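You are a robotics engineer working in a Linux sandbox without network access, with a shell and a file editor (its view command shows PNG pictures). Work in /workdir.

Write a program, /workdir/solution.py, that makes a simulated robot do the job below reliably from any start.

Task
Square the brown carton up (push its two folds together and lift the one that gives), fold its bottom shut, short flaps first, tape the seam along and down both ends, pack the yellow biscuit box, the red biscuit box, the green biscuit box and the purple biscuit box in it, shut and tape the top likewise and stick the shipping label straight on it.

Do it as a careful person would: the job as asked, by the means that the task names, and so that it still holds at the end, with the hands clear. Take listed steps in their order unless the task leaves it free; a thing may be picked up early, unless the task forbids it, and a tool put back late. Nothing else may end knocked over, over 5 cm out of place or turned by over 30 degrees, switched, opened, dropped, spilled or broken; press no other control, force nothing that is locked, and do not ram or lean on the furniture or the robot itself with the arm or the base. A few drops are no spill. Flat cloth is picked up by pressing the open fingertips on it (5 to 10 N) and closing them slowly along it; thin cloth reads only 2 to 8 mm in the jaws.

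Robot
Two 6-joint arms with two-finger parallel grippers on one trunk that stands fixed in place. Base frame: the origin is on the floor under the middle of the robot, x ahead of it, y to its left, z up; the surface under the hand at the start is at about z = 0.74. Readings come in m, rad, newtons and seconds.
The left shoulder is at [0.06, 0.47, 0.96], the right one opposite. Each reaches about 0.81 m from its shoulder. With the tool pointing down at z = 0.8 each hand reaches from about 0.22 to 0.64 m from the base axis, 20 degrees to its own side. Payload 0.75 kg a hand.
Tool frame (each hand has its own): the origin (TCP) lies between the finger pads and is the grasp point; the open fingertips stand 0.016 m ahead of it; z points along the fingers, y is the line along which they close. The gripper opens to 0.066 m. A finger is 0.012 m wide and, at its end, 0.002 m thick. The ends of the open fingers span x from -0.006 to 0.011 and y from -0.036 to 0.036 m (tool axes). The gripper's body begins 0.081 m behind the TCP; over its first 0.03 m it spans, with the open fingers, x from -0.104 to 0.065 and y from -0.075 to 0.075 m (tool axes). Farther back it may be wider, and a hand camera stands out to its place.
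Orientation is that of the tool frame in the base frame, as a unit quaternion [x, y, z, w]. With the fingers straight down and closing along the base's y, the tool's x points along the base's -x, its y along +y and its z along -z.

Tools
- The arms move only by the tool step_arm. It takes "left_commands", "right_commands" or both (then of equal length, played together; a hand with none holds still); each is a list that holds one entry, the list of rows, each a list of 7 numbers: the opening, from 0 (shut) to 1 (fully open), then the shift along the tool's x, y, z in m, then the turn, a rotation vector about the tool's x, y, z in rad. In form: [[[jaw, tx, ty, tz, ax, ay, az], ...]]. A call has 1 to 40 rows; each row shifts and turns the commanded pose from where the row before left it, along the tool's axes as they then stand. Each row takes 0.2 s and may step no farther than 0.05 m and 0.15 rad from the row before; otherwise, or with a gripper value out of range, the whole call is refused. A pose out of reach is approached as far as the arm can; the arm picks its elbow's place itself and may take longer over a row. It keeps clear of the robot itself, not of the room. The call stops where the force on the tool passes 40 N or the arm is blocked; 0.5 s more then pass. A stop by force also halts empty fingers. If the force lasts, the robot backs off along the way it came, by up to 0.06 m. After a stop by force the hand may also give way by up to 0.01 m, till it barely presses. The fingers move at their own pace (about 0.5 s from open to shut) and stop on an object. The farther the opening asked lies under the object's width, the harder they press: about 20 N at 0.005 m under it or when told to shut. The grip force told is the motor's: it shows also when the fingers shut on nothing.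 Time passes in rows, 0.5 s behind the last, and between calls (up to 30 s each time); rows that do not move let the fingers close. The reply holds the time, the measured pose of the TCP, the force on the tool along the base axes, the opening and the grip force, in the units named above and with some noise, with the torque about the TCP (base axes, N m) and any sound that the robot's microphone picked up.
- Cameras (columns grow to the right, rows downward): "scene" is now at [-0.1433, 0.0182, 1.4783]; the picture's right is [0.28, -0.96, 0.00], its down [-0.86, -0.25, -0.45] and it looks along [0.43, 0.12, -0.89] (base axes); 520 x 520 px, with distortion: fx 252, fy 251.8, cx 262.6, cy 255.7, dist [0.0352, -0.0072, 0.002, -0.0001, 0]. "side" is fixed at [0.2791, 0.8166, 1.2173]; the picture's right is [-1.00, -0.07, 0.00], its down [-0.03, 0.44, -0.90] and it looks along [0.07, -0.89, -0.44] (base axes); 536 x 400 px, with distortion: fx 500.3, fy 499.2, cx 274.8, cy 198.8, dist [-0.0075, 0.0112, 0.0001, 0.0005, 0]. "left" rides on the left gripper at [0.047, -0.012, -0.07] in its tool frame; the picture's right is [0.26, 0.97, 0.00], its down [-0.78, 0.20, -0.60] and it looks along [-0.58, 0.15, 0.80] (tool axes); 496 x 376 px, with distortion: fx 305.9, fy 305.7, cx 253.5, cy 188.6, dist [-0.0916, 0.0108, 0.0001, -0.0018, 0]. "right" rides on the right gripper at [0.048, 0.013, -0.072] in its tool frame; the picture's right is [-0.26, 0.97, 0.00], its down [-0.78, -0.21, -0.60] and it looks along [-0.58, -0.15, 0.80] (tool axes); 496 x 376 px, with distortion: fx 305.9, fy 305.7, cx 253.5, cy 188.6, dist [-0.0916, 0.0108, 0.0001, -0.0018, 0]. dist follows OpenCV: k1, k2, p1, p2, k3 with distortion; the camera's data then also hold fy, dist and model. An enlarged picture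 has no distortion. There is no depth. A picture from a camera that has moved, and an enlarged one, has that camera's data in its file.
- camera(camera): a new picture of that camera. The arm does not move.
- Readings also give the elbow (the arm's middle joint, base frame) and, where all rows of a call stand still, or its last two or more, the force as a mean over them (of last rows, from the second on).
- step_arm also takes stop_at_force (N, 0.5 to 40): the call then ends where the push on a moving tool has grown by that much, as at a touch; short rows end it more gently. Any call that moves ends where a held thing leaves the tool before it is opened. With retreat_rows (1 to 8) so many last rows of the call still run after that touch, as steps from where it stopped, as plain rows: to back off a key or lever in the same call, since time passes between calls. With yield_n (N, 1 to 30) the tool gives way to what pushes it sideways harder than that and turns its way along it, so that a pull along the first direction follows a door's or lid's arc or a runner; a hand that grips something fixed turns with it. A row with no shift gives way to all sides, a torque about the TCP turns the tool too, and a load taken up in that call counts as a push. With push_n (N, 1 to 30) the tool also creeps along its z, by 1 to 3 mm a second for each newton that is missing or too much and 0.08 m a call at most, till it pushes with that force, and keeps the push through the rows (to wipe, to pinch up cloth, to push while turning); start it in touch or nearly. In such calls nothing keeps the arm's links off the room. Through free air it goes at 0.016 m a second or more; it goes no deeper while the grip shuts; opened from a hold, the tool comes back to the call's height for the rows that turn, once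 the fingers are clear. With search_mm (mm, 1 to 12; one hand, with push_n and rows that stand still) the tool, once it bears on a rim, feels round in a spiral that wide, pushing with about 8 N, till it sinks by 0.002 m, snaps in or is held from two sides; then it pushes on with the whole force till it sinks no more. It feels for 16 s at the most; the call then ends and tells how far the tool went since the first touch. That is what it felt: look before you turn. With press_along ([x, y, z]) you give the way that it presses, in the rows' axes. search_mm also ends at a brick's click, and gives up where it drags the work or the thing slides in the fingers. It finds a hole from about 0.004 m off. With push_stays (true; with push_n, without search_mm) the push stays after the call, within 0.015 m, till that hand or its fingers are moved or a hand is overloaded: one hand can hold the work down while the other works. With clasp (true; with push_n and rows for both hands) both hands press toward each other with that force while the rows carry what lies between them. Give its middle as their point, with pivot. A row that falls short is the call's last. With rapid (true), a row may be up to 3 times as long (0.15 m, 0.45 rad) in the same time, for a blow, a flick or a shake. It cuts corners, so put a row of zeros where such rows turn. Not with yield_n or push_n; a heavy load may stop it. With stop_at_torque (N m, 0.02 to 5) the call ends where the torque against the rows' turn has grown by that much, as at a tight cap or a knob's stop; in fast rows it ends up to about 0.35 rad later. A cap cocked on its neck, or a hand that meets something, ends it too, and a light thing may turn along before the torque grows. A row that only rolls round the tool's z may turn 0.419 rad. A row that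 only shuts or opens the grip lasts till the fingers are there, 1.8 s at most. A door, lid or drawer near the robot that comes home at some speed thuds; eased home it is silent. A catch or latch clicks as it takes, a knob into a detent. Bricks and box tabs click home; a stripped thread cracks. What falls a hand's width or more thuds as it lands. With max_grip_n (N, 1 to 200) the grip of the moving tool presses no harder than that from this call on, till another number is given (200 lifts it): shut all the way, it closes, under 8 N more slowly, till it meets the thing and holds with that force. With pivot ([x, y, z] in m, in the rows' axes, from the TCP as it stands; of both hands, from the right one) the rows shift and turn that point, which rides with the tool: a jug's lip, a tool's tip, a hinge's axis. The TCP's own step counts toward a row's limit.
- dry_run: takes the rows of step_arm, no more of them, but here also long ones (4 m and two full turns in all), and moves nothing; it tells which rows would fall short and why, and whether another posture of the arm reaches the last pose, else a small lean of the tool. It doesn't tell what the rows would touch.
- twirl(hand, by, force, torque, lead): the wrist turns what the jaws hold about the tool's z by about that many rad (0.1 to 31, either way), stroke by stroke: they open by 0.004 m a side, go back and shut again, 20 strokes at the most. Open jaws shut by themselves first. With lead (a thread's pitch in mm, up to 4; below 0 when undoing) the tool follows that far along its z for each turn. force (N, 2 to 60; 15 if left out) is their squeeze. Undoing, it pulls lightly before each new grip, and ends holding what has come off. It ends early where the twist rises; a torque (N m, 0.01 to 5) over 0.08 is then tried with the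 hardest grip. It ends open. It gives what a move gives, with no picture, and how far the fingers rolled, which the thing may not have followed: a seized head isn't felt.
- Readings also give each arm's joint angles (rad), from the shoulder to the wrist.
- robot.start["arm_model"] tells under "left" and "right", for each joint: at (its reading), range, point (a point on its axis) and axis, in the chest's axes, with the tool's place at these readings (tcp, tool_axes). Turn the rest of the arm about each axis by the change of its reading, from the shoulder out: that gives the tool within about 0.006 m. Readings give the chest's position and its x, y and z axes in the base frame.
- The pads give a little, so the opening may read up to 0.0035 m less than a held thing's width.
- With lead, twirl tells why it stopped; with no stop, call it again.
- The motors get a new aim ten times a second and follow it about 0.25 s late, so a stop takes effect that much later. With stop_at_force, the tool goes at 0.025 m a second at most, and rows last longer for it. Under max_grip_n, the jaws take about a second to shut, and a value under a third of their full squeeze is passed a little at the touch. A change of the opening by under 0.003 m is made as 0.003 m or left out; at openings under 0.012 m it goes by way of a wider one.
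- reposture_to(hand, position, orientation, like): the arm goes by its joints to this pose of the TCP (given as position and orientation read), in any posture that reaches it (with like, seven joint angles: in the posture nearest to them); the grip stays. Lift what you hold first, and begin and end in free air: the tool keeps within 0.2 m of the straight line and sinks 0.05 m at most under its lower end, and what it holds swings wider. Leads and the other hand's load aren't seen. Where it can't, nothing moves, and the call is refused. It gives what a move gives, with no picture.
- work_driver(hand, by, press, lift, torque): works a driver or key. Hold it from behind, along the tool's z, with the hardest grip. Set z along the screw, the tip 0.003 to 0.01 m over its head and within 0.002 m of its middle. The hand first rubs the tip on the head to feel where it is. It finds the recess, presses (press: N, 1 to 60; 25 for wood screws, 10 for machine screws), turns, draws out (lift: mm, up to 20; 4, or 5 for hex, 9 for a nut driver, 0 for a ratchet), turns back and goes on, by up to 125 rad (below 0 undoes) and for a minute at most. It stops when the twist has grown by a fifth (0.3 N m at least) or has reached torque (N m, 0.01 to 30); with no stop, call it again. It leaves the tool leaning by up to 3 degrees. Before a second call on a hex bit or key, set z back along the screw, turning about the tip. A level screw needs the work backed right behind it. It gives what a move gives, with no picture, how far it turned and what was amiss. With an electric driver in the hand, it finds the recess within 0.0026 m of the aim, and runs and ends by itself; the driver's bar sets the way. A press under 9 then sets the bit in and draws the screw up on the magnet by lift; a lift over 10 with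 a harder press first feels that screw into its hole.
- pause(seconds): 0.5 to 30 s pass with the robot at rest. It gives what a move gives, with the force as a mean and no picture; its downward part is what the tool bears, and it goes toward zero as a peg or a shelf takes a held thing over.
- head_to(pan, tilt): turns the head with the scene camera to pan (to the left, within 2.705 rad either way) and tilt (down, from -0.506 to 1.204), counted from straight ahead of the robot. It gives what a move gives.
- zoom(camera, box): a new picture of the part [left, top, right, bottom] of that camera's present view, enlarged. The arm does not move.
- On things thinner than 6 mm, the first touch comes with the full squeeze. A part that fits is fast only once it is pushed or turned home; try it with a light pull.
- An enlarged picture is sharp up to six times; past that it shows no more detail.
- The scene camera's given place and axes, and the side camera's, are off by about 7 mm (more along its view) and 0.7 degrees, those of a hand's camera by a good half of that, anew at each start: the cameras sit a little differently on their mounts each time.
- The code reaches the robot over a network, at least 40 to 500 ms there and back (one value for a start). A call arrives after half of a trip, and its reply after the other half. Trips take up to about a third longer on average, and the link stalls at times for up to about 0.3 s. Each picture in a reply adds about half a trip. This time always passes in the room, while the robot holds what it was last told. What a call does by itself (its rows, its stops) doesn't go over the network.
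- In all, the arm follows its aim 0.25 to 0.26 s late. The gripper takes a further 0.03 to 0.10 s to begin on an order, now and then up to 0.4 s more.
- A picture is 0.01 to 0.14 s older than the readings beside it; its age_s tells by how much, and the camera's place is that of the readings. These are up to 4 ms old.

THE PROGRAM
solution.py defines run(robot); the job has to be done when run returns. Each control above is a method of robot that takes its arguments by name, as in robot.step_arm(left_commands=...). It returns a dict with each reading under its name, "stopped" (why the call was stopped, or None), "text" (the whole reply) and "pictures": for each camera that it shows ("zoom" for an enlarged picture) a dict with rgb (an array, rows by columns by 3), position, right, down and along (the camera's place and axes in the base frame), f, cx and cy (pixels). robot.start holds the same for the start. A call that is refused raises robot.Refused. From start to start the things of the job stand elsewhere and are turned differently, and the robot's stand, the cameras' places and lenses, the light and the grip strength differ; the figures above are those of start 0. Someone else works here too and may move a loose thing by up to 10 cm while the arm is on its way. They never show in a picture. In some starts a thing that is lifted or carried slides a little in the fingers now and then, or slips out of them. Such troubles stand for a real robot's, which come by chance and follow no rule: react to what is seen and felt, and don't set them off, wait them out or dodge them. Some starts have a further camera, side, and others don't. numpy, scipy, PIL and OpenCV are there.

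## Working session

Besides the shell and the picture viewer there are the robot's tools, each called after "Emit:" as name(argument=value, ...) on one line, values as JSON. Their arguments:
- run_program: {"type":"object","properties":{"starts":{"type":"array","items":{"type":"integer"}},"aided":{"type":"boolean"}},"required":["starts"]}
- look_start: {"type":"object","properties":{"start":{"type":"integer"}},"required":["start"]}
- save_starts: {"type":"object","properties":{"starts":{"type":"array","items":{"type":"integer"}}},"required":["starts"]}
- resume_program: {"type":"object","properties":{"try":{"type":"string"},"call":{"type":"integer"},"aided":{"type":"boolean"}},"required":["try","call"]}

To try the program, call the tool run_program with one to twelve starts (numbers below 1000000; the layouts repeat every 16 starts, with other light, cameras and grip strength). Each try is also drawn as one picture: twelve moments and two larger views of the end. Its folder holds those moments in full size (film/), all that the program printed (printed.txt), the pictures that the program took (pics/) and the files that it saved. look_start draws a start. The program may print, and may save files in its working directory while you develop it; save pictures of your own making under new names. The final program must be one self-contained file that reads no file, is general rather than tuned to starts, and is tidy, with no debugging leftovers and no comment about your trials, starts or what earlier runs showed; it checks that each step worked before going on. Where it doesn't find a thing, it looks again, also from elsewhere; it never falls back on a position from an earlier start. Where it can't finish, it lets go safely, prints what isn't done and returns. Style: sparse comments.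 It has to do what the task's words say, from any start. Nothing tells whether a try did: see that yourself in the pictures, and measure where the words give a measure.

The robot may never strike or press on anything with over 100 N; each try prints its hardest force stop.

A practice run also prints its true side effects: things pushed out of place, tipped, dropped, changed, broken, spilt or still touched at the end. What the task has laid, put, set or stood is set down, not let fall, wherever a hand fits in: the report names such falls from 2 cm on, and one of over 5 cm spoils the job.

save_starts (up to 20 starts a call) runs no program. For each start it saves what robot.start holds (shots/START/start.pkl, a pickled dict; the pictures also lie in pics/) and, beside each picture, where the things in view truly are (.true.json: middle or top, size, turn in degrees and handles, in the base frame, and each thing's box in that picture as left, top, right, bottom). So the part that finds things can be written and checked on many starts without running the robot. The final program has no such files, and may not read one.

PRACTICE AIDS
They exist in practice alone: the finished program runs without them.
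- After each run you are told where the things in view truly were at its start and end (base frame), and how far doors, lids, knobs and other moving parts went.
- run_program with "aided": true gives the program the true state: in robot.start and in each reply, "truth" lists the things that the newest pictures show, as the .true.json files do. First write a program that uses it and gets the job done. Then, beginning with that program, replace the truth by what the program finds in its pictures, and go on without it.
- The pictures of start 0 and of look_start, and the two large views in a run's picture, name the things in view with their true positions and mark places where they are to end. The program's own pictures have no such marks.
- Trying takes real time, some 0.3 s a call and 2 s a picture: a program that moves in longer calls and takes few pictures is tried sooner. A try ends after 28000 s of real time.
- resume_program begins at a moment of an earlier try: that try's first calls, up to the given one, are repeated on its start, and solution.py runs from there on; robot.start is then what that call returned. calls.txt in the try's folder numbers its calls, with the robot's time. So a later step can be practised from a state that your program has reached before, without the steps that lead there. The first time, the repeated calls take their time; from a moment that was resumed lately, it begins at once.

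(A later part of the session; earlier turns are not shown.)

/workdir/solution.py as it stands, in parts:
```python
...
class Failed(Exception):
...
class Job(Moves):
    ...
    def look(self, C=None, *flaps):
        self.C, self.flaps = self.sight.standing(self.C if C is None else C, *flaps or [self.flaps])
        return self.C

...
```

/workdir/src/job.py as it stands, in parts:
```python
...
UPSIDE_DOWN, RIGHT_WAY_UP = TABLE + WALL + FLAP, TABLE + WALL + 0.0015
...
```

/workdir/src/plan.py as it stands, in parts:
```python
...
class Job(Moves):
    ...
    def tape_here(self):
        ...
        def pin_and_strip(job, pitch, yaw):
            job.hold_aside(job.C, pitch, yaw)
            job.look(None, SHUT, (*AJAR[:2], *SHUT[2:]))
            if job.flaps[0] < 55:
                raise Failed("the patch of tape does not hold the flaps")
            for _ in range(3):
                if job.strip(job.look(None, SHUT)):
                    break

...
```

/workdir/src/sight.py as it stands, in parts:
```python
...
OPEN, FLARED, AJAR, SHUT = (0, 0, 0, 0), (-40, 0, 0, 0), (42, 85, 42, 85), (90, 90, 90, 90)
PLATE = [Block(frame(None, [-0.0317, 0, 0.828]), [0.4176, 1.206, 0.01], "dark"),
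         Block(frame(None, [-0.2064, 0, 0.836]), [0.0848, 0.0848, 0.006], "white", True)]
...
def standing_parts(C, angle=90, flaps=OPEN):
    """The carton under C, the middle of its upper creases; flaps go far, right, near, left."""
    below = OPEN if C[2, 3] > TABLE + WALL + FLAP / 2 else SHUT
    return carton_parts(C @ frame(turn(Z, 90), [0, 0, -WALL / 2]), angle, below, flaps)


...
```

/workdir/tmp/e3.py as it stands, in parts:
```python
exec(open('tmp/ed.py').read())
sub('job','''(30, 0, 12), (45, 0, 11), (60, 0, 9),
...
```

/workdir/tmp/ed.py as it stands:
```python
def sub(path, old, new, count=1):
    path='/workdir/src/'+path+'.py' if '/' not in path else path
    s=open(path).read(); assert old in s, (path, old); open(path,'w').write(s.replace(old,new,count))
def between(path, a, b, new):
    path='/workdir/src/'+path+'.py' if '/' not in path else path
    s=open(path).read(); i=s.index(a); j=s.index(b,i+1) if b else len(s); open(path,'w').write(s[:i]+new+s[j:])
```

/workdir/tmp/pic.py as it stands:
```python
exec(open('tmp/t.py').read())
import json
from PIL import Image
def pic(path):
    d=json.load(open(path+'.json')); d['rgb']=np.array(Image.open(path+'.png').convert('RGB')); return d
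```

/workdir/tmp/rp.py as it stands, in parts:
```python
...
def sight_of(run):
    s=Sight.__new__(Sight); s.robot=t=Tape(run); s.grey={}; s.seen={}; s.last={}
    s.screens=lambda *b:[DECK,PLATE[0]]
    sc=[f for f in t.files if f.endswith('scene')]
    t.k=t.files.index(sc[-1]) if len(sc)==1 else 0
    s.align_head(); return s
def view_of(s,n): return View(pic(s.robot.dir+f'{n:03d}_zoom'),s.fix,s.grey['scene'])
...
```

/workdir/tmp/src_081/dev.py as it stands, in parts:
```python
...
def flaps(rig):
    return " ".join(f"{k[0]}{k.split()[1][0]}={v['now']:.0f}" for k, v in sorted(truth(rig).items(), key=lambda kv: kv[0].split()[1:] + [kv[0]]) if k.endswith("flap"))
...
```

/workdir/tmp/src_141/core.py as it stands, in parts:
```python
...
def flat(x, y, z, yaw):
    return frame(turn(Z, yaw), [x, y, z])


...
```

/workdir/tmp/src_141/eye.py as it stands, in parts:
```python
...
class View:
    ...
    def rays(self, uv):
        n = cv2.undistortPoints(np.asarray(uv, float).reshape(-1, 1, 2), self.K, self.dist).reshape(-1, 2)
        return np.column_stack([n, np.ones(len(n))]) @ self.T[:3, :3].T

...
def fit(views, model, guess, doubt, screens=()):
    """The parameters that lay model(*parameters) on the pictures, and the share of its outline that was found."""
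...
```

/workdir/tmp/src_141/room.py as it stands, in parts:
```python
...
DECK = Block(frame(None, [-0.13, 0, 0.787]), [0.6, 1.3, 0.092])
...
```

```bash
cd /workdir && cat > tmp/tk.py <<'EOF'
exec(open('tmp/rp.py').read())
import sys
for d in sorted(glob.glob(f'runs/{sys.argv[1]}_start*')):
    s=sight_of(d[5:]); zs={int(os.path.basename(f).split('_')[0]) for f in s.robot.files if f.endswith('zoom')}; out=[]
    for n in sorted(zs):
        if n>250 and n+1 in zs and n+3 in zs and not any(k in zs for k in range(n-12,n)) or (d.endswith('128') and n in (885,927)):
            v=view_of(s,n); p=pic(s.robot.dir+f'{n:03d}_zoom'); h,w=p['rgb'].shape[:2]
            ray=v.rays(np.array([[w/2,h/2]]))[0]; eye=v.T[:3,3] if hasattr(v,'T') else v.eye
            best=None
            for z,zc in ((UPSIDE_DOWN,UPSIDE_DOWN-0.055),(RIGHT_WAY_UP,RIGHT_WAY_UP-0.04)):
                m=lambda x,y,yaw,a,*f: standing_parts(flat(x,y,z,yaw),a,f)
                c=eye+ray*(zc-eye[2])/ray[2]; sc=[DECK,PLATE[0]]
                x,sh=max((fit([v],m,[c[0]+dx,c[1],yaw,90,*SHUT],[.012,.012,4,2,1,1,1,1],sc) for yaw in (24,33) for dx in (-.012,.012)),key=lambda r:r[1])
                if best is None or sh>best[1]: best=(x,sh,m)
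            x,sh,m=best; D=[.012,.012,4,2,8,8,8,8]
            a=fit([v],m,[*x[:4],*SHUT],D,sc); b=fit([v],m,[*x[:4],*AJAR[:2],*SHUT[2:]],D,sc)
            r=b if b[1]>a[1]+0.08 else a
            out.append(f"{n}: {a[1]:.2f}/{b[1]:.2f} far {r[0][4]:.0f}"+(" <<<" if r[0][4]<55 else ""))
    print(d[5:],' | '.join(out),flush=True)
EOF
export OMP_NUM_THREADS=1; (timeout 280 python3 tmp/tk.py 141 > tmp/a1.txt 2>&1 &) ; timeout 280 python3 tmp/tk.py 137 > tmp/a2.txt 2>&1; sleep 8; cat tmp/a1.txt tmp/a2.txt
```

```text
141_start120 273: 0.13/0.15 far 92 | 328: 0.23/0.19 far 91 | 384: 0.13/0.12 far 84 | 555: 0.33/0.33 far 90 | 578: 0.37/0.46 far 37 <<< | 601: 0.36/0.30 far 89 | 648: 0.31/0.47 far 38 <<< | 743: 0.50/0.40 far 83 | 851: 0.74/0.73 far 88
141_start121 273: 0.12/0.11 far 97 | 332: 0.13/0.12 far 80 | 462: 0.31/0.27 far 92 | 518: 0.23/0.30 far 89 | 542: 0.01/0.02 far 90 | 567: 0.26/0.28 far 90 | 614: 0.21/0.33 far 37 <<< | 716: 0.46/0.48 far 88 | 834: 0.73/0.76 far 84
141_start122 306: 0.13/0.12 far 90 | 360: 0.14/0.13 far 92 | 541: 0.24/0.33 far 34 <<< | 564: 0.24/0.30 far 90 | 611: 0.24/0.27 far 88 | 705: 0.51/0.47 far 90 | 830: 0.75/0.72 far 86
141_start123 275: 0.01/0.01 far 90 | 302: 0.32/0.27 far 88 | 359: 0.13/0.17 far 92 | 419: 0.14/0.13 far 93 | 553: 0.26/0.27 far 90 | 603: 0.24/0.17 far 90 | 627: 0.29/0.28 far 86 | 674: 0.30/0.32 far 91 | 769: 0.53/0.49 far 88 | 881: 0.68/0.64 far 86
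141_start124 307: 0.23/0.17 far 90 | 366: 0.13/0.14 far 92 | 498: 0.33/0.32 far 91 | 549: 0.22/0.23 far 90 | 581: 0.29/0.27 far 87 | 609: 0.31/0.23 far 84 | 631: 0.22/0.28 far 90 | 652: 0.23/0.33 far 34 <<< | 674: 0.00/0.00 far 85 | 725: 0.28/0.43 far 38 <<< | 819: 0.52/0.43 far 91 | 922: 0.74/0.72 far 86
141_start125 276: 0.12/0.14 far 90 | 334: 0.13/0.23 far 35 <<< | 393: 0.13/0.14 far 92 | 570: 0.26/0.25 far 87 | 596: 0.28/0.41 far 37 <<< | 644: 0.32/0.41 far 36 <<< | 747: 0.47/0.43 far 84 | 900: 0.73/0.70 far 85
141_start126 275: 0.25/0.21 far 89 | 332: 0.13/0.12 far 95 | 434: 0.23/0.22 far 90 | 459: 0.29/0.27 far 90 | 509: 0.33/0.33 far 88 | 535: 0.33/0.13 far 90 | 558: 0.01/0.04 far 89 | 584: 0.33/0.34 far 87 | 629: 0.35/0.48 far 38 <<< | 659: 0.35/0.49 far 38 <<< | 688: 0.35/0.49 far 37 <<< | 737: 0.70/0.79 far 42 <<< | 788: 0.49/0.38 far 88 | 900: 0.74/0.73 far 85
141_start127 268: 0.23/0.24 far 90 | 295: 0.17/0.18 far 90 | 350: 0.22/0.15 far 90 | 404: 0.13/0.13 far 92 | 507: 0.29/0.26 far 90 | 534: 0.33/0.31 far 83 | 584: 0.22/0.31 far 35 <<< | 606: 0.23/0.31 far 90 | 656: 0.22/0.28 far 89 | 755: 0.50/0.47 far 85 | 852: 0.75/0.73 far 87 | 898: 0.74/0.66 far 84
141_start128 279: 0.15/0.20 far 90 | 359: 0.27/0.27 far 90 | 417: 0.13/0.21 far 34 <<< | 480: 0.14/0.12 far 91 | 610: 0.31/0.32 far 89 | 660: 0.30/0.36 far 81 | 689: 0.35/0.37 far 88 | 736: 0.34/0.38 far 91 | 790: 0.68/0.75 far 81 | 841: 0.49/0.55 far 90 | 885: 0.51/0.56 far 89 | 927: 0.49/0.56 far 90 | 1053: 0.51/0.45 far 87 | 1159: 0.67/0.74 far 85
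137_start108 305: 0.27/0.20 far 88 | 363: 0.13/0.12 far 91 | 492: 0.28/0.28 far 91 | 544: 0.29/0.34 far 88 | 569: 0.34/0.18 far 89 | 591: 0.05/0.15 far 50 <<< | 642: 0.30/0.26 far 87 | 692: 0.73/0.78 far 92 | 743: 0.52/0.42 far 86 | 854: 0.76/0.76 far 85
137_start109 
137_start110 275: 0.18/0.18 far 90 | 333: 0.13/0.12 far 95 | 458: 0.30/0.29 far 84 | 513: 0.31/0.42 far 38 <<< | 538: 0.26/0.31 far 90 | 562: 0.00/0.00 far 90 | 611: 0.31/0.26 far 89 | 662: 0.72/0.78 far 93 | 755: 0.51/0.48 far 90 | 864: 0.76/0.77 far 85
137_start111 271: 0.21/0.24 far 90 | 296: 0.10/0.10 far 90 | 351: 0.27/0.21 far 90 | 406: 0.13/0.13 far 92 | 563: 0.01/0.02 far 90 | 607: 0.06/0.00 far 90 | 656: 0.05/0.09 far 90 | 706: 0.05/0.13 far 90 | 754: 0.05/0.00 far 90
137_start112 262: 0.14/0.22 far 41 <<< | 314: 0.21/0.15 far 89 | 340: 0.27/0.26 far 91 | 395: 0.13/0.16 far 92 | 454: 0.13/0.06 far 91 | 583: 0.30/0.28 far 89 | 642: 0.24/0.30 far 90 | 670: 0.24/0.35 far 32 <<< | 719: 0.24/0.30 far 90 | 769: 0.74/0.75 far 89 | 819: 0.47/0.35 far 87 | 977: 0.67/0.63 far 85
137_start113 273: 0.11/0.14 far 94 | 327: 0.12/0.18 far 91 | 391: 0.14/0.11 far 91 | 519: 0.28/0.28 far 90 | 567: 0.35/0.34 far 90 | 589: 0.33/0.36 far 90 | 615: 0.33/0.34 far 89 | 667: 0.36/0.32 far 91 | 714: 0.73/0.75 far 91 | 767: 0.47/0.33 far 87 | 878: 0.74/0.72 far 87
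137_start114 269: 0.29/0.26 far 90 | 325: 0.13/0.12 far 90 | 383: 0.11/0.12 far 82 | 513: 0.26/0.27 far 90 | 565: 0.23/0.23 far 89 | 585: 0.29/0.28 far 88 | 633: 0.26/0.42 far 37 <<< | 837: 0.72/0.56 far 87
137_start115 275: 0.23/0.16 far 91 | 456: 0.23/0.31 far 40 <<< | 509: 0.28/0.25 far 90 | 533: 0.27/0.42 far 36 <<< | 585: 0.25/0.41 far 37 <<< | 636: 0.75/0.80 far 98 | 682: 0.51/0.43 far 90 | 751: 0.76/0.74 far 85 | 798: 0.75/0.65 far 85
137_start116 307: 0.24/0.21 far 88 | 370: 0.14/0.13 far 92 | 499: 0.34/0.33 far 90 | 549: 0.09/0.15 far 90 | 574: 0.35/0.34 far 90 | 600: 0.36/0.50 far 37 <<< | 624: 0.35/0.33 far 87 | 672: 0.35/0.34 far 92 | 881: 0.76/0.73 far 86
137_start117 255: 0.29/0.26 far 86 | 312: 0.19/0.17 far 88 | 371: 0.13/0.02 far 94 | 537: 0.36/0.34 far 89 | 591: 0.38/0.34 far 89 | 615: 0.33/0.33 far 89 | 664: 0.37/0.36 far 90 | 716: 0.74/0.78 far 93 | 770: 0.43/0.41 far 91 | 886: 0.74/0.72 far 88
```

```bash
cd /workdir && python3 - <<'EOF'
exec(open('tmp/ed.py').read())
sub('plan','''            job.look(None, SHUT, (*AJAR[:2], *SHUT[2:]))
            if job.flaps[0] < 55:
                raise Failed("the patch of tape does not hold the flaps")
''','')
EOF
./F && diff tmp/final_141.py solution.py; awk 'length>140' solution.py | wc -l; time ./O 3 0 | cut -c1-260
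```

```text
2494 lines 
1009,1010c1009,1013
<             return max(fit([view], lambda x, y, yaw: carried(motion(middle, x, y, 0, 0, 0, yaw), model), [*shift, 0], (0.015, 0.015, 8), screens)[1]
<                        for shift in product(steps(-reach, reach, 0.04), repeat=2))
---
>             def moved(x, y, yaw):
>                 return carried(motion(middle, x, y, 0, 0, 0, yaw), model)
> 
>             shifts = product(steps(-reach, reach, 0.04), repeat=2)
>             return max(fit([view], moved, [*shift, 0], (0.015, 0.015, 8), screens)[1] for shift in shifts)
1791,1796c1794,1805
<         H = self.poise(C, (-0.16, 0.07, -12), (-0.04, 0.045, -10))
<         self.roll(C, H, (-0.025, 0.03, -10), (-0.025, 0.016, -8, 0.002))
<         self.roll(C, H, (-0.025, 0.012, -8, 0.002), push=-4 * Z)
<         self.roll(C, H, (-0.085, 0.012, -8, 0.004))
<         self.roll(C, H, (-0.085, 0.03, -10), push=GUN_WEIGHT)
<         self.roll(C, H, (-0.15, 0.09, -20), speed=0.08)
---
>         """Stick a patch of tape over the seam, pressing harder until the roll is heard to pay out."""
>         for force in (4, 7, 10):
>             H = self.poise(C, (-0.16, 0.07, -12), (-0.04, 0.045, -10))
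>             self.rig.listen()
>             self.roll(C, H, (-0.025, 0.03, -10), (-0.025, 0.016, -8, 0.002))
>             self.roll(C, H, (-0.025, 0.012, -8, 0.002), push=-force * Z)
>             self.roll(C, H, (-0.085, 0.012, -8, 0.004))
>             self.roll(C, H, (-0.085, 0.03, -10), push=GUN_WEIGHT)
>             self.roll(C, H, (-0.15, 0.09, -20), speed=0.08)
>             if "rip" in self.rig.listen():
>                 return
>         raise Failed("the tape does not stick")
2436c2445
<             return C @ flat(0.033 * side, 0, 0.003, -90)
---
>             return C @ flat(0.032 * side - 0.002, 0, 0.003, -90)
0
== 3 square_up 1 6s | bottom_up 0.92 R/deck 0s | fold 1 1s | tape 1 1s | tip_over 1 0s | top_up 0.92 L/deck 0s | open_wide 1 0s | pack 1 red 1s | fold 0.91 L/feeder 1s | tape 1 1s | stick_label 1 0s | 
== 0 aside purple aside red square_up 0.68 L/feeder 58s | bottom_up 0.80 L/deck 0s | fold 1 1s | tape 1 1s | tip_over 0.60 R/roll 0s | top_up 0.92 L/deck 0s | open_wide 1 0s | pack 0.97 Lload/feeder green 0s | fold 0.60 R/roll 16s | tape 1 1s | stick_label 0.8
real	1m18.605s
user	1m29.569s
sys	0m0.164s
```

```bash
cd /workdir && cp solution.py tmp/final_142.py && rm -rf tmp/src_142 && cp -r src tmp/src_142
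```

```text
(no output)
```

Emit:
run_program(starts=[128,132,133,134,135,136,137,138,139,140,141,142])

```text
start 128: the program ran to its end; ended at 1474 s after 715 calls; force stops 0; side effects: none; picture: runs/142_start128/film.png
truly, at the start (base frame, m): brown carton middle [0.251, 0.016, 0.742], turned -102.0 degrees; yellow biscuit box middle [0.527, 0.162, 0.756], turned 110.0 degrees; brown carton inside top [0.212, 0.024, 0.811], turned -102.0 degrees; red biscuit box middle [0.4, 0.151, 0.756], turned 57.0 degrees; green biscuit box middle [0.523, 0.033, 0.756], turned -115.0 degrees; purple biscuit box middle [0.419, -0.078, 0.756], turned 0.0 degrees; shipping label middle [0.362, 0.313, 0.815], turned -91.0 degrees; brown carton back top flap middle [0.302, -0.133, 0.75], turned to 0.0 degrees (shut 90.0, open 0.0); brown carton front top flap middle [0.33, 0.0, 0.742], turned to 0.0 degrees (shut 90.0, open 0.0); brown carton left top flap middle [0.332, 0.032, 0.748], turned to 0.0 degrees (shut 90.0, open 0.0); red tape gun middle [0.368, -0.222, 0.769], turned 7.0 degrees; brown carton back wall middle [0.224, -0.116, 0.75], turned to 178.0 degrees (shut 90.0, open 0.0); brown carton left wall middle [0.258, 0.048, 0.748], turned to 2.0 degrees (shut 90.0, open 0.0); label feeder middle [0.4, 0.312, 0.777], turned -91.0 degrees; brown carton back bottom flap middle [0.146, -0.1, 0.75], turned to 0.0 degrees (shut 90.0, open 0.0); brown carton front bottom flap middle [0.173, 0.032, 0.742], turned to 0.0 degrees (shut 90.0, open 0.0)
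truly, at the end (base frame, m): brown carton middle [0.347, -0.031, 0.787], turned -90.0 degrees; yellow biscuit box middle [0.303, 0.044, 0.764], turned -179.0 degrees; brown carton inside top [0.278, -0.03, 0.748], turned -90.0 degrees; red biscuit box middle [0.299, -0.008, 0.763], turned 2.0 degrees; green biscuit box middle [0.286, -0.091, 0.764], turned -5.0 degrees; purple biscuit box middle [0.302, -0.044, 0.79], turned -3.0 degrees; shipping label middle [0.362, 0.313, 0.815], turned -91.0 degrees; chocolate tart middle [0.291, 0.495, 0.759], turned -43.0 degrees; baked pineapple tart middle [0.233, 0.495, 0.759], turned 4.0 degrees; baked pineapple tart middle [0.291, 0.553, 0.759], turned 51.0 degrees; cashew cookie middle [0.233, 0.553, 0.759], turned -90.0 degrees; cashew cookie middle [0.291, 0.437, 0.759], turned 4.0 degrees; chocolate tart middle [0.233, 0.437, 0.759], turned -90.0 degrees; chocolate tart middle [0.349, 0.495, 0.759], turned 51.0 degrees; chocolate tart middle [0.349, 0.553, 0.759], turned 4.0 degrees; cashew cookie middle [0.349, 0.437, 0.759], turned 51.0 degrees
truly, parts that move: brown carton back top flap turns from 90 (shut) to 0 (open) degrees: 0 at the start, -0.2 to 1.4 on the way, 1.2 at the end; brown carton front top flap turns from 90 (shut) to 0 (open) degrees: 0 at the start, -74.9 to 0.9 on the way, -40.2 at the end; brown carton left top flap turns from 90 (shut) to 0 (open) degrees: 0 at the start, -1.2 to 1.1 on the way, -0.4 at the end; brown carton back wall turns from 90 (shut) to 0 (open) degrees: 178 at the start, 45 to 178 on the way, 90.9 at the end; brown carton left wall turns from 90 (shut) to 0 (open) degrees: 2 at the start, 2 to 135 on the way, 89.1 at the end; brown carton back bottom flap turns from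 90 (shut) to 0 (open) degrees: 0 at the start, -0.7 to 90.4 on the way, 90 at the end; brown carton front bottom flap turns from 90 (shut) to 0 (open) degrees: 0 at the start, -3.4 to 90.4 on the way, 90.2 at the end; brown carton left bottom flap turns from 90 (shut) to 0 (open) degrees: 0 at the start, -0.6 to 142 on the way, 89.8 at the end
While packing the boxes: the red box has been moved.
While packing the boxes: the purple box has been moved.
While packing the boxes: the purple box has been moved.
While packing the boxes: the purple box has been moved.
While packing the boxes: the purple box has been moved.
Stopped because the purple box has been moved. Not done: packing the boxes, folding the top, taping the top, sticking the label on.

start 132: the program ran to its end; ended at 1572 s after 817 calls; force stops 0; side effects: none; picture: runs/142_start132/film.png
truly, at the start (base frame, m): brown carton middle [0.38, -0.048, 0.742], turned -90.0 degrees; yellow biscuit box middle [0.381, 0.138, 0.756], turned 106.0 degrees; brown carton inside top [0.34, -0.048, 0.811], turned -90.0 degrees; red biscuit box middle [0.577, -0.03, 0.756], turned 4.0 degrees; green biscuit box middle [0.578, -0.138, 0.756], turned 176.0 degrees; purple biscuit box middle [0.565, -0.239, 0.756], turned -2.0 degrees; shipping label middle [0.483, 0.15, 0.815], turned -90.0 degrees; brown carton back wall middle [0.38, -0.182, 0.75], turned to 178.0 degrees (shut 90.0, open 0.0); brown carton right wall middle [0.38, -0.215, 0.744], turned to 2.0 degrees (shut 90.0, open 0.0); brown carton back bottom flap middle [0.3, -0.182, 0.75], turned to 0.0 degrees (shut 90.0, open 0.0); brown carton right bottom flap middle [0.304, -0.215, 0.744], turned to -0.0 degrees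 (shut 90.0, open 0.0); brown carton left bottom flap middle [0.304, -0.015, 0.748], turned to 0.0 degrees (shut 90.0, open 0.0); brown carton back top flap middle [0.46, -0.183, 0.75], turned to 0.0 degrees (shut 90.0, open 0.0); brown carton right top flap middle [0.456, -0.215, 0.744], turned to -0.0 degrees (shut 90.0, open 0.0); brown carton left wall middle [0.38, -0.015, 0.748], turned to 2.0 degrees (shut 90.0, open 0.0); brown carton front bottom flap middle [0.3, -0.048, 0.742], turned to 0.0 degrees (shut 90.0, open 0.0)
truly, at the end (base frame, m): brown carton middle [0.434, 0.001, 0.787], turned -63.0 degrees; yellow biscuit box middle [0.36, 0.039, 0.764], turned -155.0 degrees; brown carton inside top [0.372, -0.031, 0.748], turned -63.0 degrees; red biscuit box middle [0.386, -0.02, 0.76], turned 18.0 degrees; green biscuit box middle [0.418, -0.077, 0.764], turned -159.0 degrees; purple biscuit box middle [0.39, -0.021, 0.793], turned 27.0 degrees; shipping label middle [0.341, -0.044, 0.835], turned -152.0 degrees; tiffin handle middle [0.37, 0.545, 0.769], turned -90.0 degrees; black thumb nut middle [0.3, 0.513, 0.749], turned -90.0 degrees; cashew cookie middle [0.333, 0.403, 0.759], turned -90.0 degrees; baked pineapple tart middle [0.391, 0.403, 0.759], turned 51.0 degrees; baked pineapple tart middle [0.333, 0.345, 0.759], turned 4.0 degrees; chocolate tart middle [0.391, 0.345, 0.759], turned -43.0 degrees; chocolate tart middle [0.449, 0.403, 0.759], turned 4.0 degrees; red tape gun middle [0.43, -0.375, 0.769], turned -7.0 degrees; chocolate tart middle [0.333, 0.287, 0.759], turned -90.0 degrees
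truly, parts that move: brown carton back wall turns from 90 (shut) to 0 (open) degrees: 178 at the start, 45 to 178 on the way, 89.5 at the end; brown carton right wall turns from 90 (shut) to 0 (open) degrees: 2 at the start, 2 to 135 on the way, 90.5 at the end; brown carton back bottom flap turns from 90 (shut) to 0 (open) degrees: 0 at the start, -0.6 to 90.4 on the way, 90 at the end; brown carton right bottom flap turns from 90 (shut) to 0 (open) degrees: -0 at the start, -0.1 to 141.4 on the way, 89.7 at the end; brown carton left bottom flap turns from 90 (shut) to 0 (open) degrees: 0 at the start, 0 to 142.3 on the way, 89.7 at the end; brown carton back top flap turns from 90 (shut) to 0 (open) degrees: 0 at the start, -0.1 to 90.4 on the way, 90.3 at the end; brown carton right top flap turns from 90 (shut) to 0 (open) degrees: -0 at the start, -0 to 134.6 on the way, 90 at the end; brown carton left wall turns from 90 (shut) to 0 (open) degrees: 2 at the start, 2 to 135 on the way, 90.5 at the end
While packing the boxes: the yellow box has been moved.
Done.

start 133: the program ran to its end; ended at 1478 s after 787 calls; force stops 0; side effects: none; picture: runs/142_start133/film.png
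truly, at the start (base frame, m): brown carton middle [0.33, -0.098, 0.742], turned -90.0 degrees; yellow biscuit box middle [0.515, -0.037, 0.756], turned 2.0 degrees; brown carton inside top [0.29, -0.098, 0.811], turned -90.0 degrees; red biscuit box middle [0.515, -0.121, 0.756], turned -1.0 degrees; green biscuit box middle [0.515, -0.205, 0.756], turned 1.0 degrees; purple biscuit box middle [0.498, -0.303, 0.756], turned 60.0 degrees; shipping label middle [0.433, 0.1, 0.815], turned -90.0 degrees; red tape gun middle [0.384, -0.427, 0.769], turned 0.0 degrees; label feeder middle [0.471, 0.1, 0.777], turned -90.0 degrees; brown carton right wall middle [0.33, -0.265, 0.744], turned to 2.0 degrees (shut 90.0, open 0.0); brown carton back top flap middle [0.41, -0.232, 0.75], turned to 0.0 degrees (shut 90.0, open 0.0); brown carton left wall middle [0.33, -0.065, 0.748], turned to 2.0 degrees (shut 90.0, open 0.0); brown carton back wall middle [0.33, -0.232, 0.75], turned to 178.0 degrees (shut 90.0, open 0.0); brown carton left top flap middle [0.406, -0.065, 0.748], turned to 0.0 degrees (shut 90.0, open 0.0); cashew cookie middle [0.341, 0.237, 0.759], turned 4.0 degrees; brown carton left bottom flap middle [0.254, -0.065, 0.748], turned to 0.0 degrees (shut 90.0, open 0.0)
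truly, at the end (base frame, m): brown carton middle [0.419, 0.0, 0.787], turned -62.0 degrees; yellow biscuit box middle [0.344, 0.041, 0.764], turned 29.0 degrees; brown carton inside top [0.358, -0.032, 0.748], turned -62.0 degrees; red biscuit box middle [0.376, -0.015, 0.76], turned 27.0 degrees; green biscuit box middle [0.407, -0.074, 0.764], turned 24.0 degrees; purple biscuit box middle [0.375, -0.024, 0.793], turned 27.0 degrees; shipping label middle [0.321, -0.045, 0.835], turned -152.0 degrees; tiffin handle middle [0.32, 0.495, 0.769], turned -90.0 degrees; black thumb nut middle [0.25, 0.463, 0.749], turned -90.0 degrees; cashew cookie middle [0.283, 0.353, 0.759], turned -90.0 degrees; red tape gun middle [0.384, -0.428, 0.769], turned -12.0 degrees; baked pineapple tart middle [0.341, 0.353, 0.759], turned 51.0 degrees; yellow tiffin tier middle [0.295, 0.65, 0.755], turned 0.0 degrees; tiffin carrier base middle [0.44, 0.5, 0.803], turned -90.0 degrees; chocolate tart middle [0.399, 0.353, 0.759], turned 4.0 degrees; baked pineapple tart middle [0.283, 0.295, 0.759], turned 4.0 degrees
truly, parts that move: brown carton right wall turns from 90 (shut) to 0 (open) degrees: 2 at the start, 2 to 135 on the way, 90.4 at the end; brown carton back top flap turns from 90 (shut) to 0 (open) degrees: 0 at the start, -0.5 to 90.4 on the way, 90.3 at the end; brown carton left wall turns from 90 (shut) to 0 (open) degrees: 2 at the start, 2 to 135 on the way, 90.4 at the end; brown carton back wall turns from 90 (shut) to 0 (open) degrees: 178 at the start, 45 to 178 on the way, 89.6 at the end; brown carton left top flap turns from 90 (shut) to 0 (open) degrees: 0 at the start, -0.4 to 134.5 on the way, 90 at the end; brown carton left bottom flap turns from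 90 (shut) to 0 (open) degrees: 0 at the start, -0.2 to 142 on the way, 89.7 at the end; brown carton right bottom flap turns from 90 (shut) to 0 (open) degrees: -0 at the start, -0.1 to 141.8 on the way, 89.7 at the end; brown carton back bottom flap turns from 90 (shut) to 0 (open) degrees: 0 at the start, 0 to 90.6 on the way, 90 at the end
Done.

start 134: the program ran to its end; ended at 1849 s after 857 calls; force stops 1, the hardest at 60 N; side effects: none; picture: runs/142_start134/film.png
truly, at the start (base frame, m): brown carton middle [0.367, -0.024, 0.742], turned -114.0 degrees; yellow biscuit box middle [0.523, 0.175, 0.756], turned 85.0 degrees; brown carton inside top [0.331, -0.008, 0.811], turned -114.0 degrees; red biscuit box middle [0.538, 0.074, 0.756], turned -81.0 degrees; green biscuit box middle [0.541, -0.07, 0.756], turned -31.0 degrees; purple biscuit box middle [0.534, -0.194, 0.756], turned -35.0 degrees; shipping label middle [0.345, 0.192, 0.815], turned -82.0 degrees; brown carton back wall middle [0.313, -0.147, 0.75], turned to 178.0 degrees (shut 90.0, open 0.0); label feeder middle [0.382, 0.197, 0.777], turned -82.0 degrees; brown carton back top flap middle [0.386, -0.179, 0.75], turned to 0.0 degrees (shut 90.0, open 0.0); brown carton back bottom flap middle [0.239, -0.115, 0.75], turned to 0.0 degrees (shut 90.0, open 0.0); brown carton right bottom flap middle [0.23, -0.146, 0.744], turned to -0.0 degrees (shut 90.0, open 0.0); brown carton left wall middle [0.38, 0.006, 0.748], turned to 2.0 degrees (shut 90.0, open 0.0); brown carton front top flap middle [0.44, -0.056, 0.742], turned to 0.0 degrees (shut 90.0, open 0.0); brown carton front bottom flap middle [0.294, 0.009, 0.742], turned to 0.0 degrees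 (shut 90.0, open 0.0); brown carton left top flap middle [0.45, -0.024, 0.748], turned to 0.0 degrees (shut 90.0, open 0.0)
truly, at the end (base frame, m): brown carton middle [0.431, 0.004, 0.787], turned -60.0 degrees; yellow biscuit box middle [0.355, 0.041, 0.764], turned 32.0 degrees; brown carton inside top [0.371, -0.031, 0.748], turned -60.0 degrees; red biscuit box middle [0.385, -0.013, 0.76], turned 30.0 degrees; green biscuit box middle [0.419, -0.076, 0.764], turned 23.0 degrees; purple biscuit box middle [0.387, -0.021, 0.793], turned -152.0 degrees; shipping label middle [0.399, -0.014, 0.835], turned -151.0 degrees; cashew cookie middle [0.283, 0.453, 0.759], turned -90.0 degrees; tiffin handle middle [0.32, 0.595, 0.769], turned -90.0 degrees; baked pineapple tart middle [0.341, 0.453, 0.759], turned 51.0 degrees; black thumb nut middle [0.25, 0.563, 0.749], turned -90.0 degrees; baked pineapple tart middle [0.283, 0.395, 0.759], turned 4.0 degrees; chocolate tart middle [0.341, 0.395, 0.759], turned -43.0 degrees; chocolate tart middle [0.399, 0.453, 0.759], turned 4.0 degrees; chocolate tart middle [0.283, 0.337, 0.759], turned -90.0 degrees; chocolate tart middle [0.399, 0.395, 0.759], turned 51.0 degrees
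truly, parts that move: brown carton back wall turns from 90 (shut) to 0 (open) degrees: 178 at the start, 45 to 178 on the way, 90 at the end; brown carton back top flap turns from 90 (shut) to 0 (open) degrees: 0 at the start, -1.5 to 90.4 on the way, 90.1 at the end; brown carton back bottom flap turns from 90 (shut) to 0 (open) degrees: 0 at the start, -1.1 to 90.4 on the way, 90 at the end; brown carton right bottom flap turns from 90 (shut) to 0 (open) degrees: -0 at the start, -0 to 142 on the way, 89.7 at the end; brown carton left wall turns from 90 (shut) to 0 (open) degrees: 2 at the start, 2 to 135 on the way, 90 at the end; brown carton front top flap turns from 90 (shut) to 0 (open) degrees: 0 at the start, -73.8 to 90.4 on the way, 90.1 at the end; brown carton front bottom flap turns from 90 (shut) to 0 (open) degrees: 0 at the start, -1.8 to 90.4 on the way, 90 at the end; brown carton left top flap turns from 90 (shut) to 0 (open) degrees: 0 at the start, -0.7 to 134.7 on the way, 89.8 at the end
While sticking the label on: stopped in row 4 (left hand): the force on the tool passed its limit at 60 N (the readings are from after the stop); the commanded pose is now the measured one.
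Done.

start 135: the program ran to its end; ended at 1482 s after 767 calls; force stops 0; side effects: none; picture: runs/142_start135/film.png
truly, at the start (base frame, m): brown carton middle [0.325, -0.01, 0.742], turned -97.0 degrees; yellow biscuit box middle [0.514, 0.019, 0.756], turned 14.0 degrees; brown carton inside top [0.286, -0.005, 0.811], turned -97.0 degrees; red biscuit box middle [0.551, -0.077, 0.756], turned 19.0 degrees; green biscuit box middle [0.513, -0.158, 0.756], turned 5.0 degrees; purple biscuit box middle [0.552, -0.249, 0.756], turned -69.0 degrees; shipping label middle [0.49, 0.141, 0.815], turned -67.0 degrees; red tape gun middle [0.395, -0.387, 0.769], turned -1.0 degrees; brown carton back top flap middle [0.388, -0.154, 0.75], turned to 0.0 degrees (shut 90.0, open 0.0); brown carton back wall middle [0.309, -0.144, 0.75], turned to 178.0 degrees (shut 90.0, open 0.0); brown carton left bottom flap middle [0.253, 0.031, 0.748], turned to 0.0 degrees (shut 90.0, open 0.0); brown carton left wall middle [0.329, 0.022, 0.748], turned to 2.0 degrees (shut 90.0, open 0.0); brown carton back bottom flap middle [0.229, -0.135, 0.75], turned to 0.0 degrees (shut 90.0, open 0.0); brown carton front bottom flap middle [0.245, -0.001, 0.742], turned to 0.0 degrees (shut 90.0, open 0.0); brown carton left top flap middle [0.404, 0.013, 0.748], turned to 0.0 degrees (shut 90.0, open 0.0); brown carton front top flap middle [0.404, -0.02, 0.742], turned to 0.0 degrees (shut 90.0, open 0.0)
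truly, at the end (base frame, m): brown carton middle [0.435, 0.005, 0.787], turned -62.0 degrees; yellow biscuit box middle [0.358, 0.037, 0.764], turned 31.0 degrees; brown carton inside top [0.374, -0.028, 0.748], turned -62.0 degrees; red biscuit box middle [0.388, -0.016, 0.76], turned 27.0 degrees; green biscuit box middle [0.424, -0.073, 0.764], turned 21.0 degrees; purple biscuit box middle [0.388, -0.02, 0.793], turned -154.0 degrees; shipping label middle [0.338, -0.041, 0.835], turned -151.0 degrees; tiffin handle middle [0.32, 0.545, 0.769], turned -90.0 degrees; black thumb nut middle [0.25, 0.513, 0.749], turned -90.0 degrees; cashew cookie middle [0.283, 0.403, 0.759], turned -90.0 degrees; baked pineapple tart middle [0.341, 0.403, 0.759], turned 51.0 degrees; baked pineapple tart middle [0.283, 0.345, 0.759], turned 4.0 degrees; chocolate tart middle [0.399, 0.403, 0.759], turned 4.0 degrees; chocolate tart middle [0.341, 0.345, 0.759], turned -43.0 degrees; red tape gun middle [0.389, -0.388, 0.769], turned -7.0 degrees; chocolate tart middle [0.399, 0.345, 0.759], turned 51.0 degrees
truly, parts that move: brown carton back top flap turns from 90 (shut) to 0 (open) degrees: 0 at the start, -0.6 to 90.4 on the way, 90.3 at the end; brown carton back wall turns from 90 (shut) to 0 (open) degrees: 178 at the start, 45 to 178 on the way, 89.9 at the end; brown carton left bottom flap turns from 90 (shut) to 0 (open) degrees: 0 at the start, -0.3 to 142.4 on the way, 89.7 at the end; brown carton left wall turns from 90 (shut) to 0 (open) degrees: 2 at the start, 2 to 135 on the way, 90.1 at the end; brown carton back bottom flap turns from 90 (shut) to 0 (open) degrees: 0 at the start, -0.9 to 90.4 on the way, 90 at the end; brown carton front bottom flap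 turns from 90 (shut) to 0 (open) degrees: 0 at the start, -1.3 to 90.4 on the way, 90 at the end; brown carton left top flap turns from 90 (shut) to 0 (open) degrees: 0 at the start, -1.2 to 134.6 on the way, 90 at the end; brown carton front top flap turns from 90 (shut) to 0 (open) degrees: 0 at the start, -74.5 to 90.4 on the way, 90 at the end
Done.

start 136: the program ran to its end; ended at 1467 s after 777 calls; force stops 0; side effects: none; picture: runs/142_start136/film.png
truly, at the start (base frame, m): brown carton middle [0.3, 0.022, 0.742], turned -78.0 degrees; yellow biscuit box middle [0.351, 0.206, 0.756], turned 88.0 degrees; brown carton inside top [0.261, 0.013, 0.811], turned -78.0 degrees; red biscuit box middle [0.521, 0.059, 0.756], turned 8.0 degrees; green biscuit box middle [0.512, -0.09, 0.756], turned 178.0 degrees; purple biscuit box middle [0.556, -0.197, 0.756], turned -39.0 degrees; shipping label middle [0.478, 0.17, 0.815], turned -79.0 degrees; label feeder middle [0.515, 0.178, 0.777], turned -79.0 degrees; brown carton back wall middle [0.328, -0.111, 0.75], turned to 178.0 degrees (shut 90.0, open 0.0); cashew cookie middle [0.399, 0.337, 0.759], turned 51.0 degrees; baked pineapple tart middle [0.457, 0.337, 0.759], turned -43.0 degrees; brown carton back top flap middle [0.406, -0.094, 0.75], turned to 0.0 degrees (shut 90.0, open 0.0); cashew cookie middle [0.341, 0.337, 0.759], turned 4.0 degrees; brown carton back bottom flap middle [0.249, -0.127, 0.75], turned to 0.0 degrees (shut 90.0, open 0.0); chocolate tart middle [0.399, 0.395, 0.759], turned 51.0 degrees; cashew cookie middle [0.457, 0.395, 0.759], turned -43.0 degrees
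truly, at the end (base frame, m): brown carton middle [0.427, 0.004, 0.787], turned -61.0 degrees; yellow biscuit box middle [0.344, 0.038, 0.764], turned 24.0 degrees; brown carton inside top [0.366, -0.029, 0.748], turned -61.0 degrees; red biscuit box middle [0.379, -0.017, 0.76], turned 21.0 degrees; green biscuit box middle [0.41, -0.076, 0.764], turned -158.0 degrees; purple biscuit box middle [0.378, -0.025, 0.793], turned -150.0 degrees; shipping label middle [0.334, -0.045, 0.835], turned -152.0 degrees; cashew cookie middle [0.283, 0.453, 0.759], turned -90.0 degrees; tiffin handle middle [0.32, 0.595, 0.769], turned -90.0 degrees; baked pineapple tart middle [0.341, 0.453, 0.759], turned 51.0 degrees; black thumb nut middle [0.25, 0.563, 0.749], turned -90.0 degrees; baked pineapple tart middle [0.283, 0.395, 0.759], turned 4.0 degrees; chocolate tart middle [0.341, 0.395, 0.759], turned -43.0 degrees; chocolate tart middle [0.399, 0.453, 0.759], turned 4.0 degrees; chocolate tart middle [0.283, 0.337, 0.759], turned -90.0 degrees; chocolate tart middle [0.399, 0.395, 0.759], turned 51.0 degrees
truly, parts that move: brown carton back wall turns from 90 (shut) to 0 (open) degrees: 178 at the start, 45 to 178 on the way, 89.4 at the end; brown carton back top flap turns from 90 (shut) to 0 (open) degrees: 0 at the start, -1 to 90.4 on the way, 90.3 at the end; brown carton back bottom flap turns from 90 (shut) to 0 (open) degrees: 0 at the start, -0.6 to 90.4 on the way, 90 at the end; brown carton front top flap turns from 90 (shut) to 0 (open) degrees: 0 at the start, -74 to 90.4 on the way, 90 at the end; brown carton left wall turns from 90 (shut) to 0 (open) degrees: 2 at the start, 2 to 135 on the way, 90.6 at the end; brown carton front bottom flap turns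 from 90 (shut) to 0 (open) degrees: 0 at the start, -0.5 to 90.4 on the way, 90 at the end; brown carton left top flap turns from 90 (shut) to 0 (open) degrees: 0 at the start, 0 to 134.7 on the way, 90 at the end; brown carton left bottom flap turns from 90 (shut) to 0 (open) degrees: 0 at the start, -1.3 to 142.7 on the way, 89.7 at the end
Done.

start 137: the program ran to its end; ended at 1522 s after 759 calls; force stops 0; side effects: none; picture: runs/142_start137/film.png
truly, at the start (base frame, m): brown carton middle [0.333, -0.03, 0.742], turned -92.0 degrees; yellow biscuit box middle [0.448, 0.117, 0.756], turned -18.0 degrees; brown carton inside top [0.294, -0.028, 0.811], turned -92.0 degrees; red biscuit box middle [0.585, 0.002, 0.756], turned 97.0 degrees; green biscuit box middle [0.578, -0.109, 0.756], turned 19.0 degrees; purple biscuit box middle [0.591, -0.203, 0.756], turned -3.0 degrees; shipping label middle [0.541, 0.221, 0.815], turned -87.0 degrees; cashew cookie middle [0.391, 0.337, 0.759], turned 4.0 degrees; chocolate tart middle [0.333, 0.337, 0.759], turned -90.0 degrees; brown carton back top flap middle [0.408, -0.168, 0.75], turned to 0.0 degrees (shut 90.0, open 0.0); cashew cookie middle [0.449, 0.337, 0.759], turned 51.0 degrees; brown carton back wall middle [0.328, -0.165, 0.75], turned to 178.0 degrees (shut 90.0, open 0.0); label feeder middle [0.579, 0.223, 0.777], turned -87.0 degrees; brown carton left top flap middle [0.411, 0.0, 0.748], turned to 0.0 degrees (shut 90.0, open 0.0); baked pineapple tart middle [0.507, 0.337, 0.759], turned -43.0 degrees; brown carton left wall middle [0.334, 0.003, 0.748], turned to 2.0 degrees (shut 90.0, open 0.0)
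truly, at the end (base frame, m): brown carton middle [0.429, 0.002, 0.787], turned -62.0 degrees; yellow biscuit box middle [0.352, 0.036, 0.764], turned -152.0 degrees; brown carton inside top [0.367, -0.031, 0.748], turned -62.0 degrees; red biscuit box middle [0.378, -0.016, 0.76], turned -153.0 degrees; green biscuit box middle [0.414, -0.074, 0.764], turned 25.0 degrees; purple biscuit box middle [0.382, -0.022, 0.793], turned 28.0 degrees; shipping label middle [0.336, -0.048, 0.835], turned -152.0 degrees; cashew cookie middle [0.333, 0.453, 0.759], turned -90.0 degrees; black thumb nut middle [0.3, 0.563, 0.749], turned -90.0 degrees; tiffin handle middle [0.37, 0.595, 0.769], turned -90.0 degrees; baked pineapple tart middle [0.333, 0.395, 0.759], turned 4.0 degrees; baked pineapple tart middle [0.391, 0.453, 0.759], turned 51.0 degrees; chocolate tart middle [0.391, 0.395, 0.759], turned -43.0 degrees; chocolate tart middle [0.333, 0.337, 0.759], turned -90.0 degrees; chocolate tart middle [0.449, 0.453, 0.759], turned 4.0 degrees; cashew cookie middle [0.391, 0.337, 0.759], turned 4.0 degrees
truly, parts that move: brown carton back top flap turns from 90 (shut) to 0 (open) degrees: 0 at the start, 0 to 90.4 on the way, 90.3 at the end; brown carton back wall turns from 90 (shut) to 0 (open) degrees: 178 at the start, 45 to 178 on the way, 89.8 at the end; brown carton left top flap turns from 90 (shut) to 0 (open) degrees: 0 at the start, -0.5 to 134.6 on the way, 89.9 at the end; brown carton left wall turns from 90 (shut) to 0 (open) degrees: 2 at the start, 2 to 135 on the way, 90.2 at the end; brown carton back bottom flap turns from 90 (shut) to 0 (open) degrees: 0 at the start, -0.2 to 90.4 on the way, 90 at the end; brown carton front top flap turns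 from 90 (shut) to 0 (open) degrees: 0 at the start, -73.5 to 90.4 on the way, 90.1 at the end; brown carton left bottom flap turns from 90 (shut) to 0 (open) degrees: 0 at the start, -0.3 to 142.5 on the way, 89.7 at the end; brown carton front bottom flap turns from 90 (shut) to 0 (open) degrees: 0 at the start, -3.7 to 90.4 on the way, 90 at the end
Done.

start 138: the program ran to its end; ended at 1741 s after 834 calls; force stops 0; side effects: none; picture: runs/142_start138/film.png
truly, at the start (base frame, m): brown carton middle [0.335, -0.001, 0.742], turned -83.0 degrees; yellow biscuit box middle [0.562, 0.095, 0.756], turned 179.0 degrees; brown carton inside top [0.295, -0.005, 0.811], turned -83.0 degrees; red biscuit box middle [0.645, 0.204, 0.756], turned 90.0 degrees; green biscuit box middle [0.542, -0.033, 0.756], turned 80.0 degrees; purple biscuit box middle [0.574, -0.139, 0.756], turned 3.0 degrees; shipping label middle [0.47, 0.246, 0.815], turned -92.0 degrees; brown carton back wall middle [0.35, -0.135, 0.75], turned to 178.0 degrees (shut 90.0, open 0.0); brown carton back bottom flap middle [0.271, -0.144, 0.75], turned to 0.0 degrees (shut 90.0, open 0.0); brown carton right wall middle [0.354, -0.167, 0.744], turned to 2.0 degrees (shut 90.0, open 0.0); brown carton back top flap middle [0.43, -0.126, 0.75], turned to 0.0 degrees (shut 90.0, open 0.0); brown carton right bottom flap middle [0.278, -0.176, 0.744], turned to -0.0 degrees (shut 90.0, open 0.0); brown carton left wall middle [0.331, 0.032, 0.748], turned to 2.0 degrees (shut 90.0, open 0.0); brown carton front bottom flap middle [0.255, -0.01, 0.742], turned to 0.0 degrees (shut 90.0, open 0.0); brown carton front top flap middle [0.414, 0.008, 0.742], turned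 to 0.0 degrees (shut 90.0, open 0.0); brown carton left bottom flap middle [0.255, 0.023, 0.748], turned to 0.0 degrees (shut 90.0, open 0.0)
truly, at the end (base frame, m): brown carton middle [0.431, 0.003, 0.787], turned -62.0 degrees; yellow biscuit box middle [0.352, 0.038, 0.764], turned -156.0 degrees; brown carton inside top [0.37, -0.03, 0.748], turned -62.0 degrees; red biscuit box middle [0.385, -0.018, 0.762], turned -161.0 degrees; green biscuit box middle [0.417, -0.072, 0.764], turned 23.0 degrees; purple biscuit box middle [0.388, -0.029, 0.794], turned 26.0 degrees; shipping label middle [0.342, -0.046, 0.835], turned -152.0 degrees; cashew cookie middle [0.333, 0.503, 0.759], turned -90.0 degrees; baked pineapple tart middle [0.333, 0.445, 0.759], turned 4.0 degrees; baked pineapple tart middle [0.391, 0.503, 0.759], turned 51.0 degrees; chocolate tart middle [0.333, 0.387, 0.759], turned -90.0 degrees; chocolate tart middle [0.391, 0.445, 0.759], turned -43.0 degrees; black thumb nut middle [0.3, 0.613, 0.749], turned -90.0 degrees; tiffin handle middle [0.37, 0.645, 0.769], turned -90.0 degrees; cashew cookie middle [0.391, 0.387, 0.759], turned 4.0 degrees; chocolate tart middle [0.449, 0.503, 0.759], turned 4.0 degrees
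truly, parts that move: brown carton back wall turns from 90 (shut) to 0 (open) degrees: 178 at the start, 45 to 178 on the way, 89.6 at the end; brown carton back bottom flap turns from 90 (shut) to 0 (open) degrees: 0 at the start, -1.4 to 90.4 on the way, 90 at the end; brown carton right wall turns from 90 (shut) to 0 (open) degrees: 2 at the start, 2 to 135 on the way, 90.4 at the end; brown carton back top flap turns from 90 (shut) to 0 (open) degrees: 0 at the start, -0.2 to 90.4 on the way, 90.3 at the end; brown carton right bottom flap turns from 90 (shut) to 0 (open) degrees: -0 at the start, -0.6 to 140.6 on the way, 89.7 at the end; brown carton left wall turns from 90 (shut) to 0 (open) degrees: 2 at the start, 2 to 135 on the way, 90.4 at the end; brown carton front bottom flap turns from 90 (shut) to 0 (open) degrees: 0 at the start, -0.7 to 90.5 on the way, 90 at the end; brown carton front top flap turns from 90 (shut) to 0 (open) degrees: 0 at the start, -74 to 90.4 on the way, 89.9 at the end
While packing the boxes: the green box has been moved.
Done.

start 139: the program ran to its end; ended at 674 s after 419 calls; force stops 0; side effects: none; picture: runs/142_start139/film.png
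truly, at the start (base frame, m): brown carton middle [0.316, -0.116, 0.742], turned -103.0 degrees; yellow biscuit box middle [0.323, 0.062, 0.756], turned -27.0 degrees; brown carton inside top [0.278, -0.107, 0.811], turned -103.0 degrees; red biscuit box middle [0.526, -0.102, 0.756], turned -23.0 degrees; green biscuit box middle [0.531, -0.201, 0.756], turned -23.0 degrees; purple biscuit box middle [0.451, -0.306, 0.756], turned 47.0 degrees; shipping label middle [0.483, 0.1, 0.815], turned -83.0 degrees; label feeder middle [0.521, 0.105, 0.777], turned -83.0 degrees; cashew cookie middle [0.341, 0.237, 0.759], turned 4.0 degrees; brown carton left wall middle [0.324, -0.084, 0.748], turned to 2.0 degrees (shut 90.0, open 0.0); cashew cookie middle [0.399, 0.237, 0.759], turned 51.0 degrees; chocolate tart middle [0.283, 0.237, 0.759], turned -90.0 degrees; brown carton left bottom flap middle [0.249, -0.067, 0.748], turned to 0.0 degrees (shut 90.0, open 0.0); brown carton left top flap middle [0.398, -0.102, 0.748], turned to 0.0 degrees (shut 90.0, open 0.0); baked pineapple tart middle [0.457, 0.237, 0.759], turned -43.0 degrees; brown carton front bottom flap middle [0.238, -0.098, 0.742], turned to 0.0 degrees (shut 90.0, open 0.0)
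truly, at the end (base frame, m): brown carton middle [0.316, -0.116, 0.742], turned -103.0 degrees; yellow biscuit box middle [0.323, 0.062, 0.756], turned -27.0 degrees; brown carton inside top [0.278, -0.107, 0.811], turned -103.0 degrees; red biscuit box middle [0.526, -0.102, 0.756], turned -23.0 degrees; green biscuit box middle [0.531, -0.201, 0.756], turned -23.0 degrees; purple biscuit box middle [0.451, -0.306, 0.756], turned 47.0 degrees; shipping label middle [0.483, 0.1, 0.815], turned -83.0 degrees; tiffin handle middle [0.32, 0.495, 0.769], turned -90.0 degrees; black thumb nut middle [0.25, 0.463, 0.749], turned -90.0 degrees; red tape gun middle [0.353, -0.439, 0.769], turned 1.0 degrees; cashew cookie middle [0.283, 0.353, 0.759], turned -90.0 degrees; baked pineapple tart middle [0.341, 0.353, 0.759], turned 51.0 degrees; yellow tiffin tier middle [0.295, 0.65, 0.755], turned 0.0 degrees; tiffin carrier base middle [0.44, 0.5, 0.803], turned -90.0 degrees; chocolate tart middle [0.399, 0.353, 0.759], turned 4.0 degrees; baked pineapple tart middle [0.283, 0.295, 0.759], turned 4.0 degrees
truly, parts that move: brown carton left wall turns from 90 (shut) to 0 (open) degrees: 2 at the start, 2 to 2 on the way, 2 at the end; brown carton left bottom flap turns from 90 (shut) to 0 (open) degrees: 0 at the start, 0 to 0 on the way, 0 at the end; brown carton left top flap turns from 90 (shut) to 0 (open) degrees: 0 at the start, 0 to 0 on the way, 0 at the end; brown carton front bottom flap turns from 90 (shut) to 0 (open) degrees: 0 at the start, 0 to 0 on the way, 0 at the end; brown carton back top flap turns from 90 (shut) to 0 (open) degrees: 0 at the start, 0 to 0 on the way, 0 at the end; brown carton back wall turns from 90 (shut) to 0 (open) degrees: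 178 at the start, 178 to 178 on the way, 178 at the end; brown carton front top flap turns from 90 (shut) to 0 (open) degrees: 0 at the start, 0 to 0 on the way, 0 at the end; brown carton back bottom flap turns from 90 (shut) to 0 (open) degrees: 0 at the start, 0 to 0 on the way, 0 at the end
While finding the things: the right arm did not get to [ 0.2  -0.32  0.92].
While finding the things: the right arm did not get to [ 0.2  -0.32  0.92].
While finding the things: the right arm did not get to [ 0.2  -0.32  0.92].
While finding the things: the right arm did not get to [ 0.2  -0.32  0.92].
While finding the things: the right arm did not get to [ 0.2  -0.32  0.92].
Stopped because the right arm did not get to [ 0.2  -0.32  0.92]. Not done: finding the things, squaring the carton, standing it bottom up, folding the bottom, taping the bottom, tipping it over, standing it top up, opening it wide, packing the boxes, folding the top, taping the top, sticking the label on.

start 140: the program ran to its end; ended at 1472 s after 785 calls; force stops 0; side effects: none; picture: runs/142_start140/film.png
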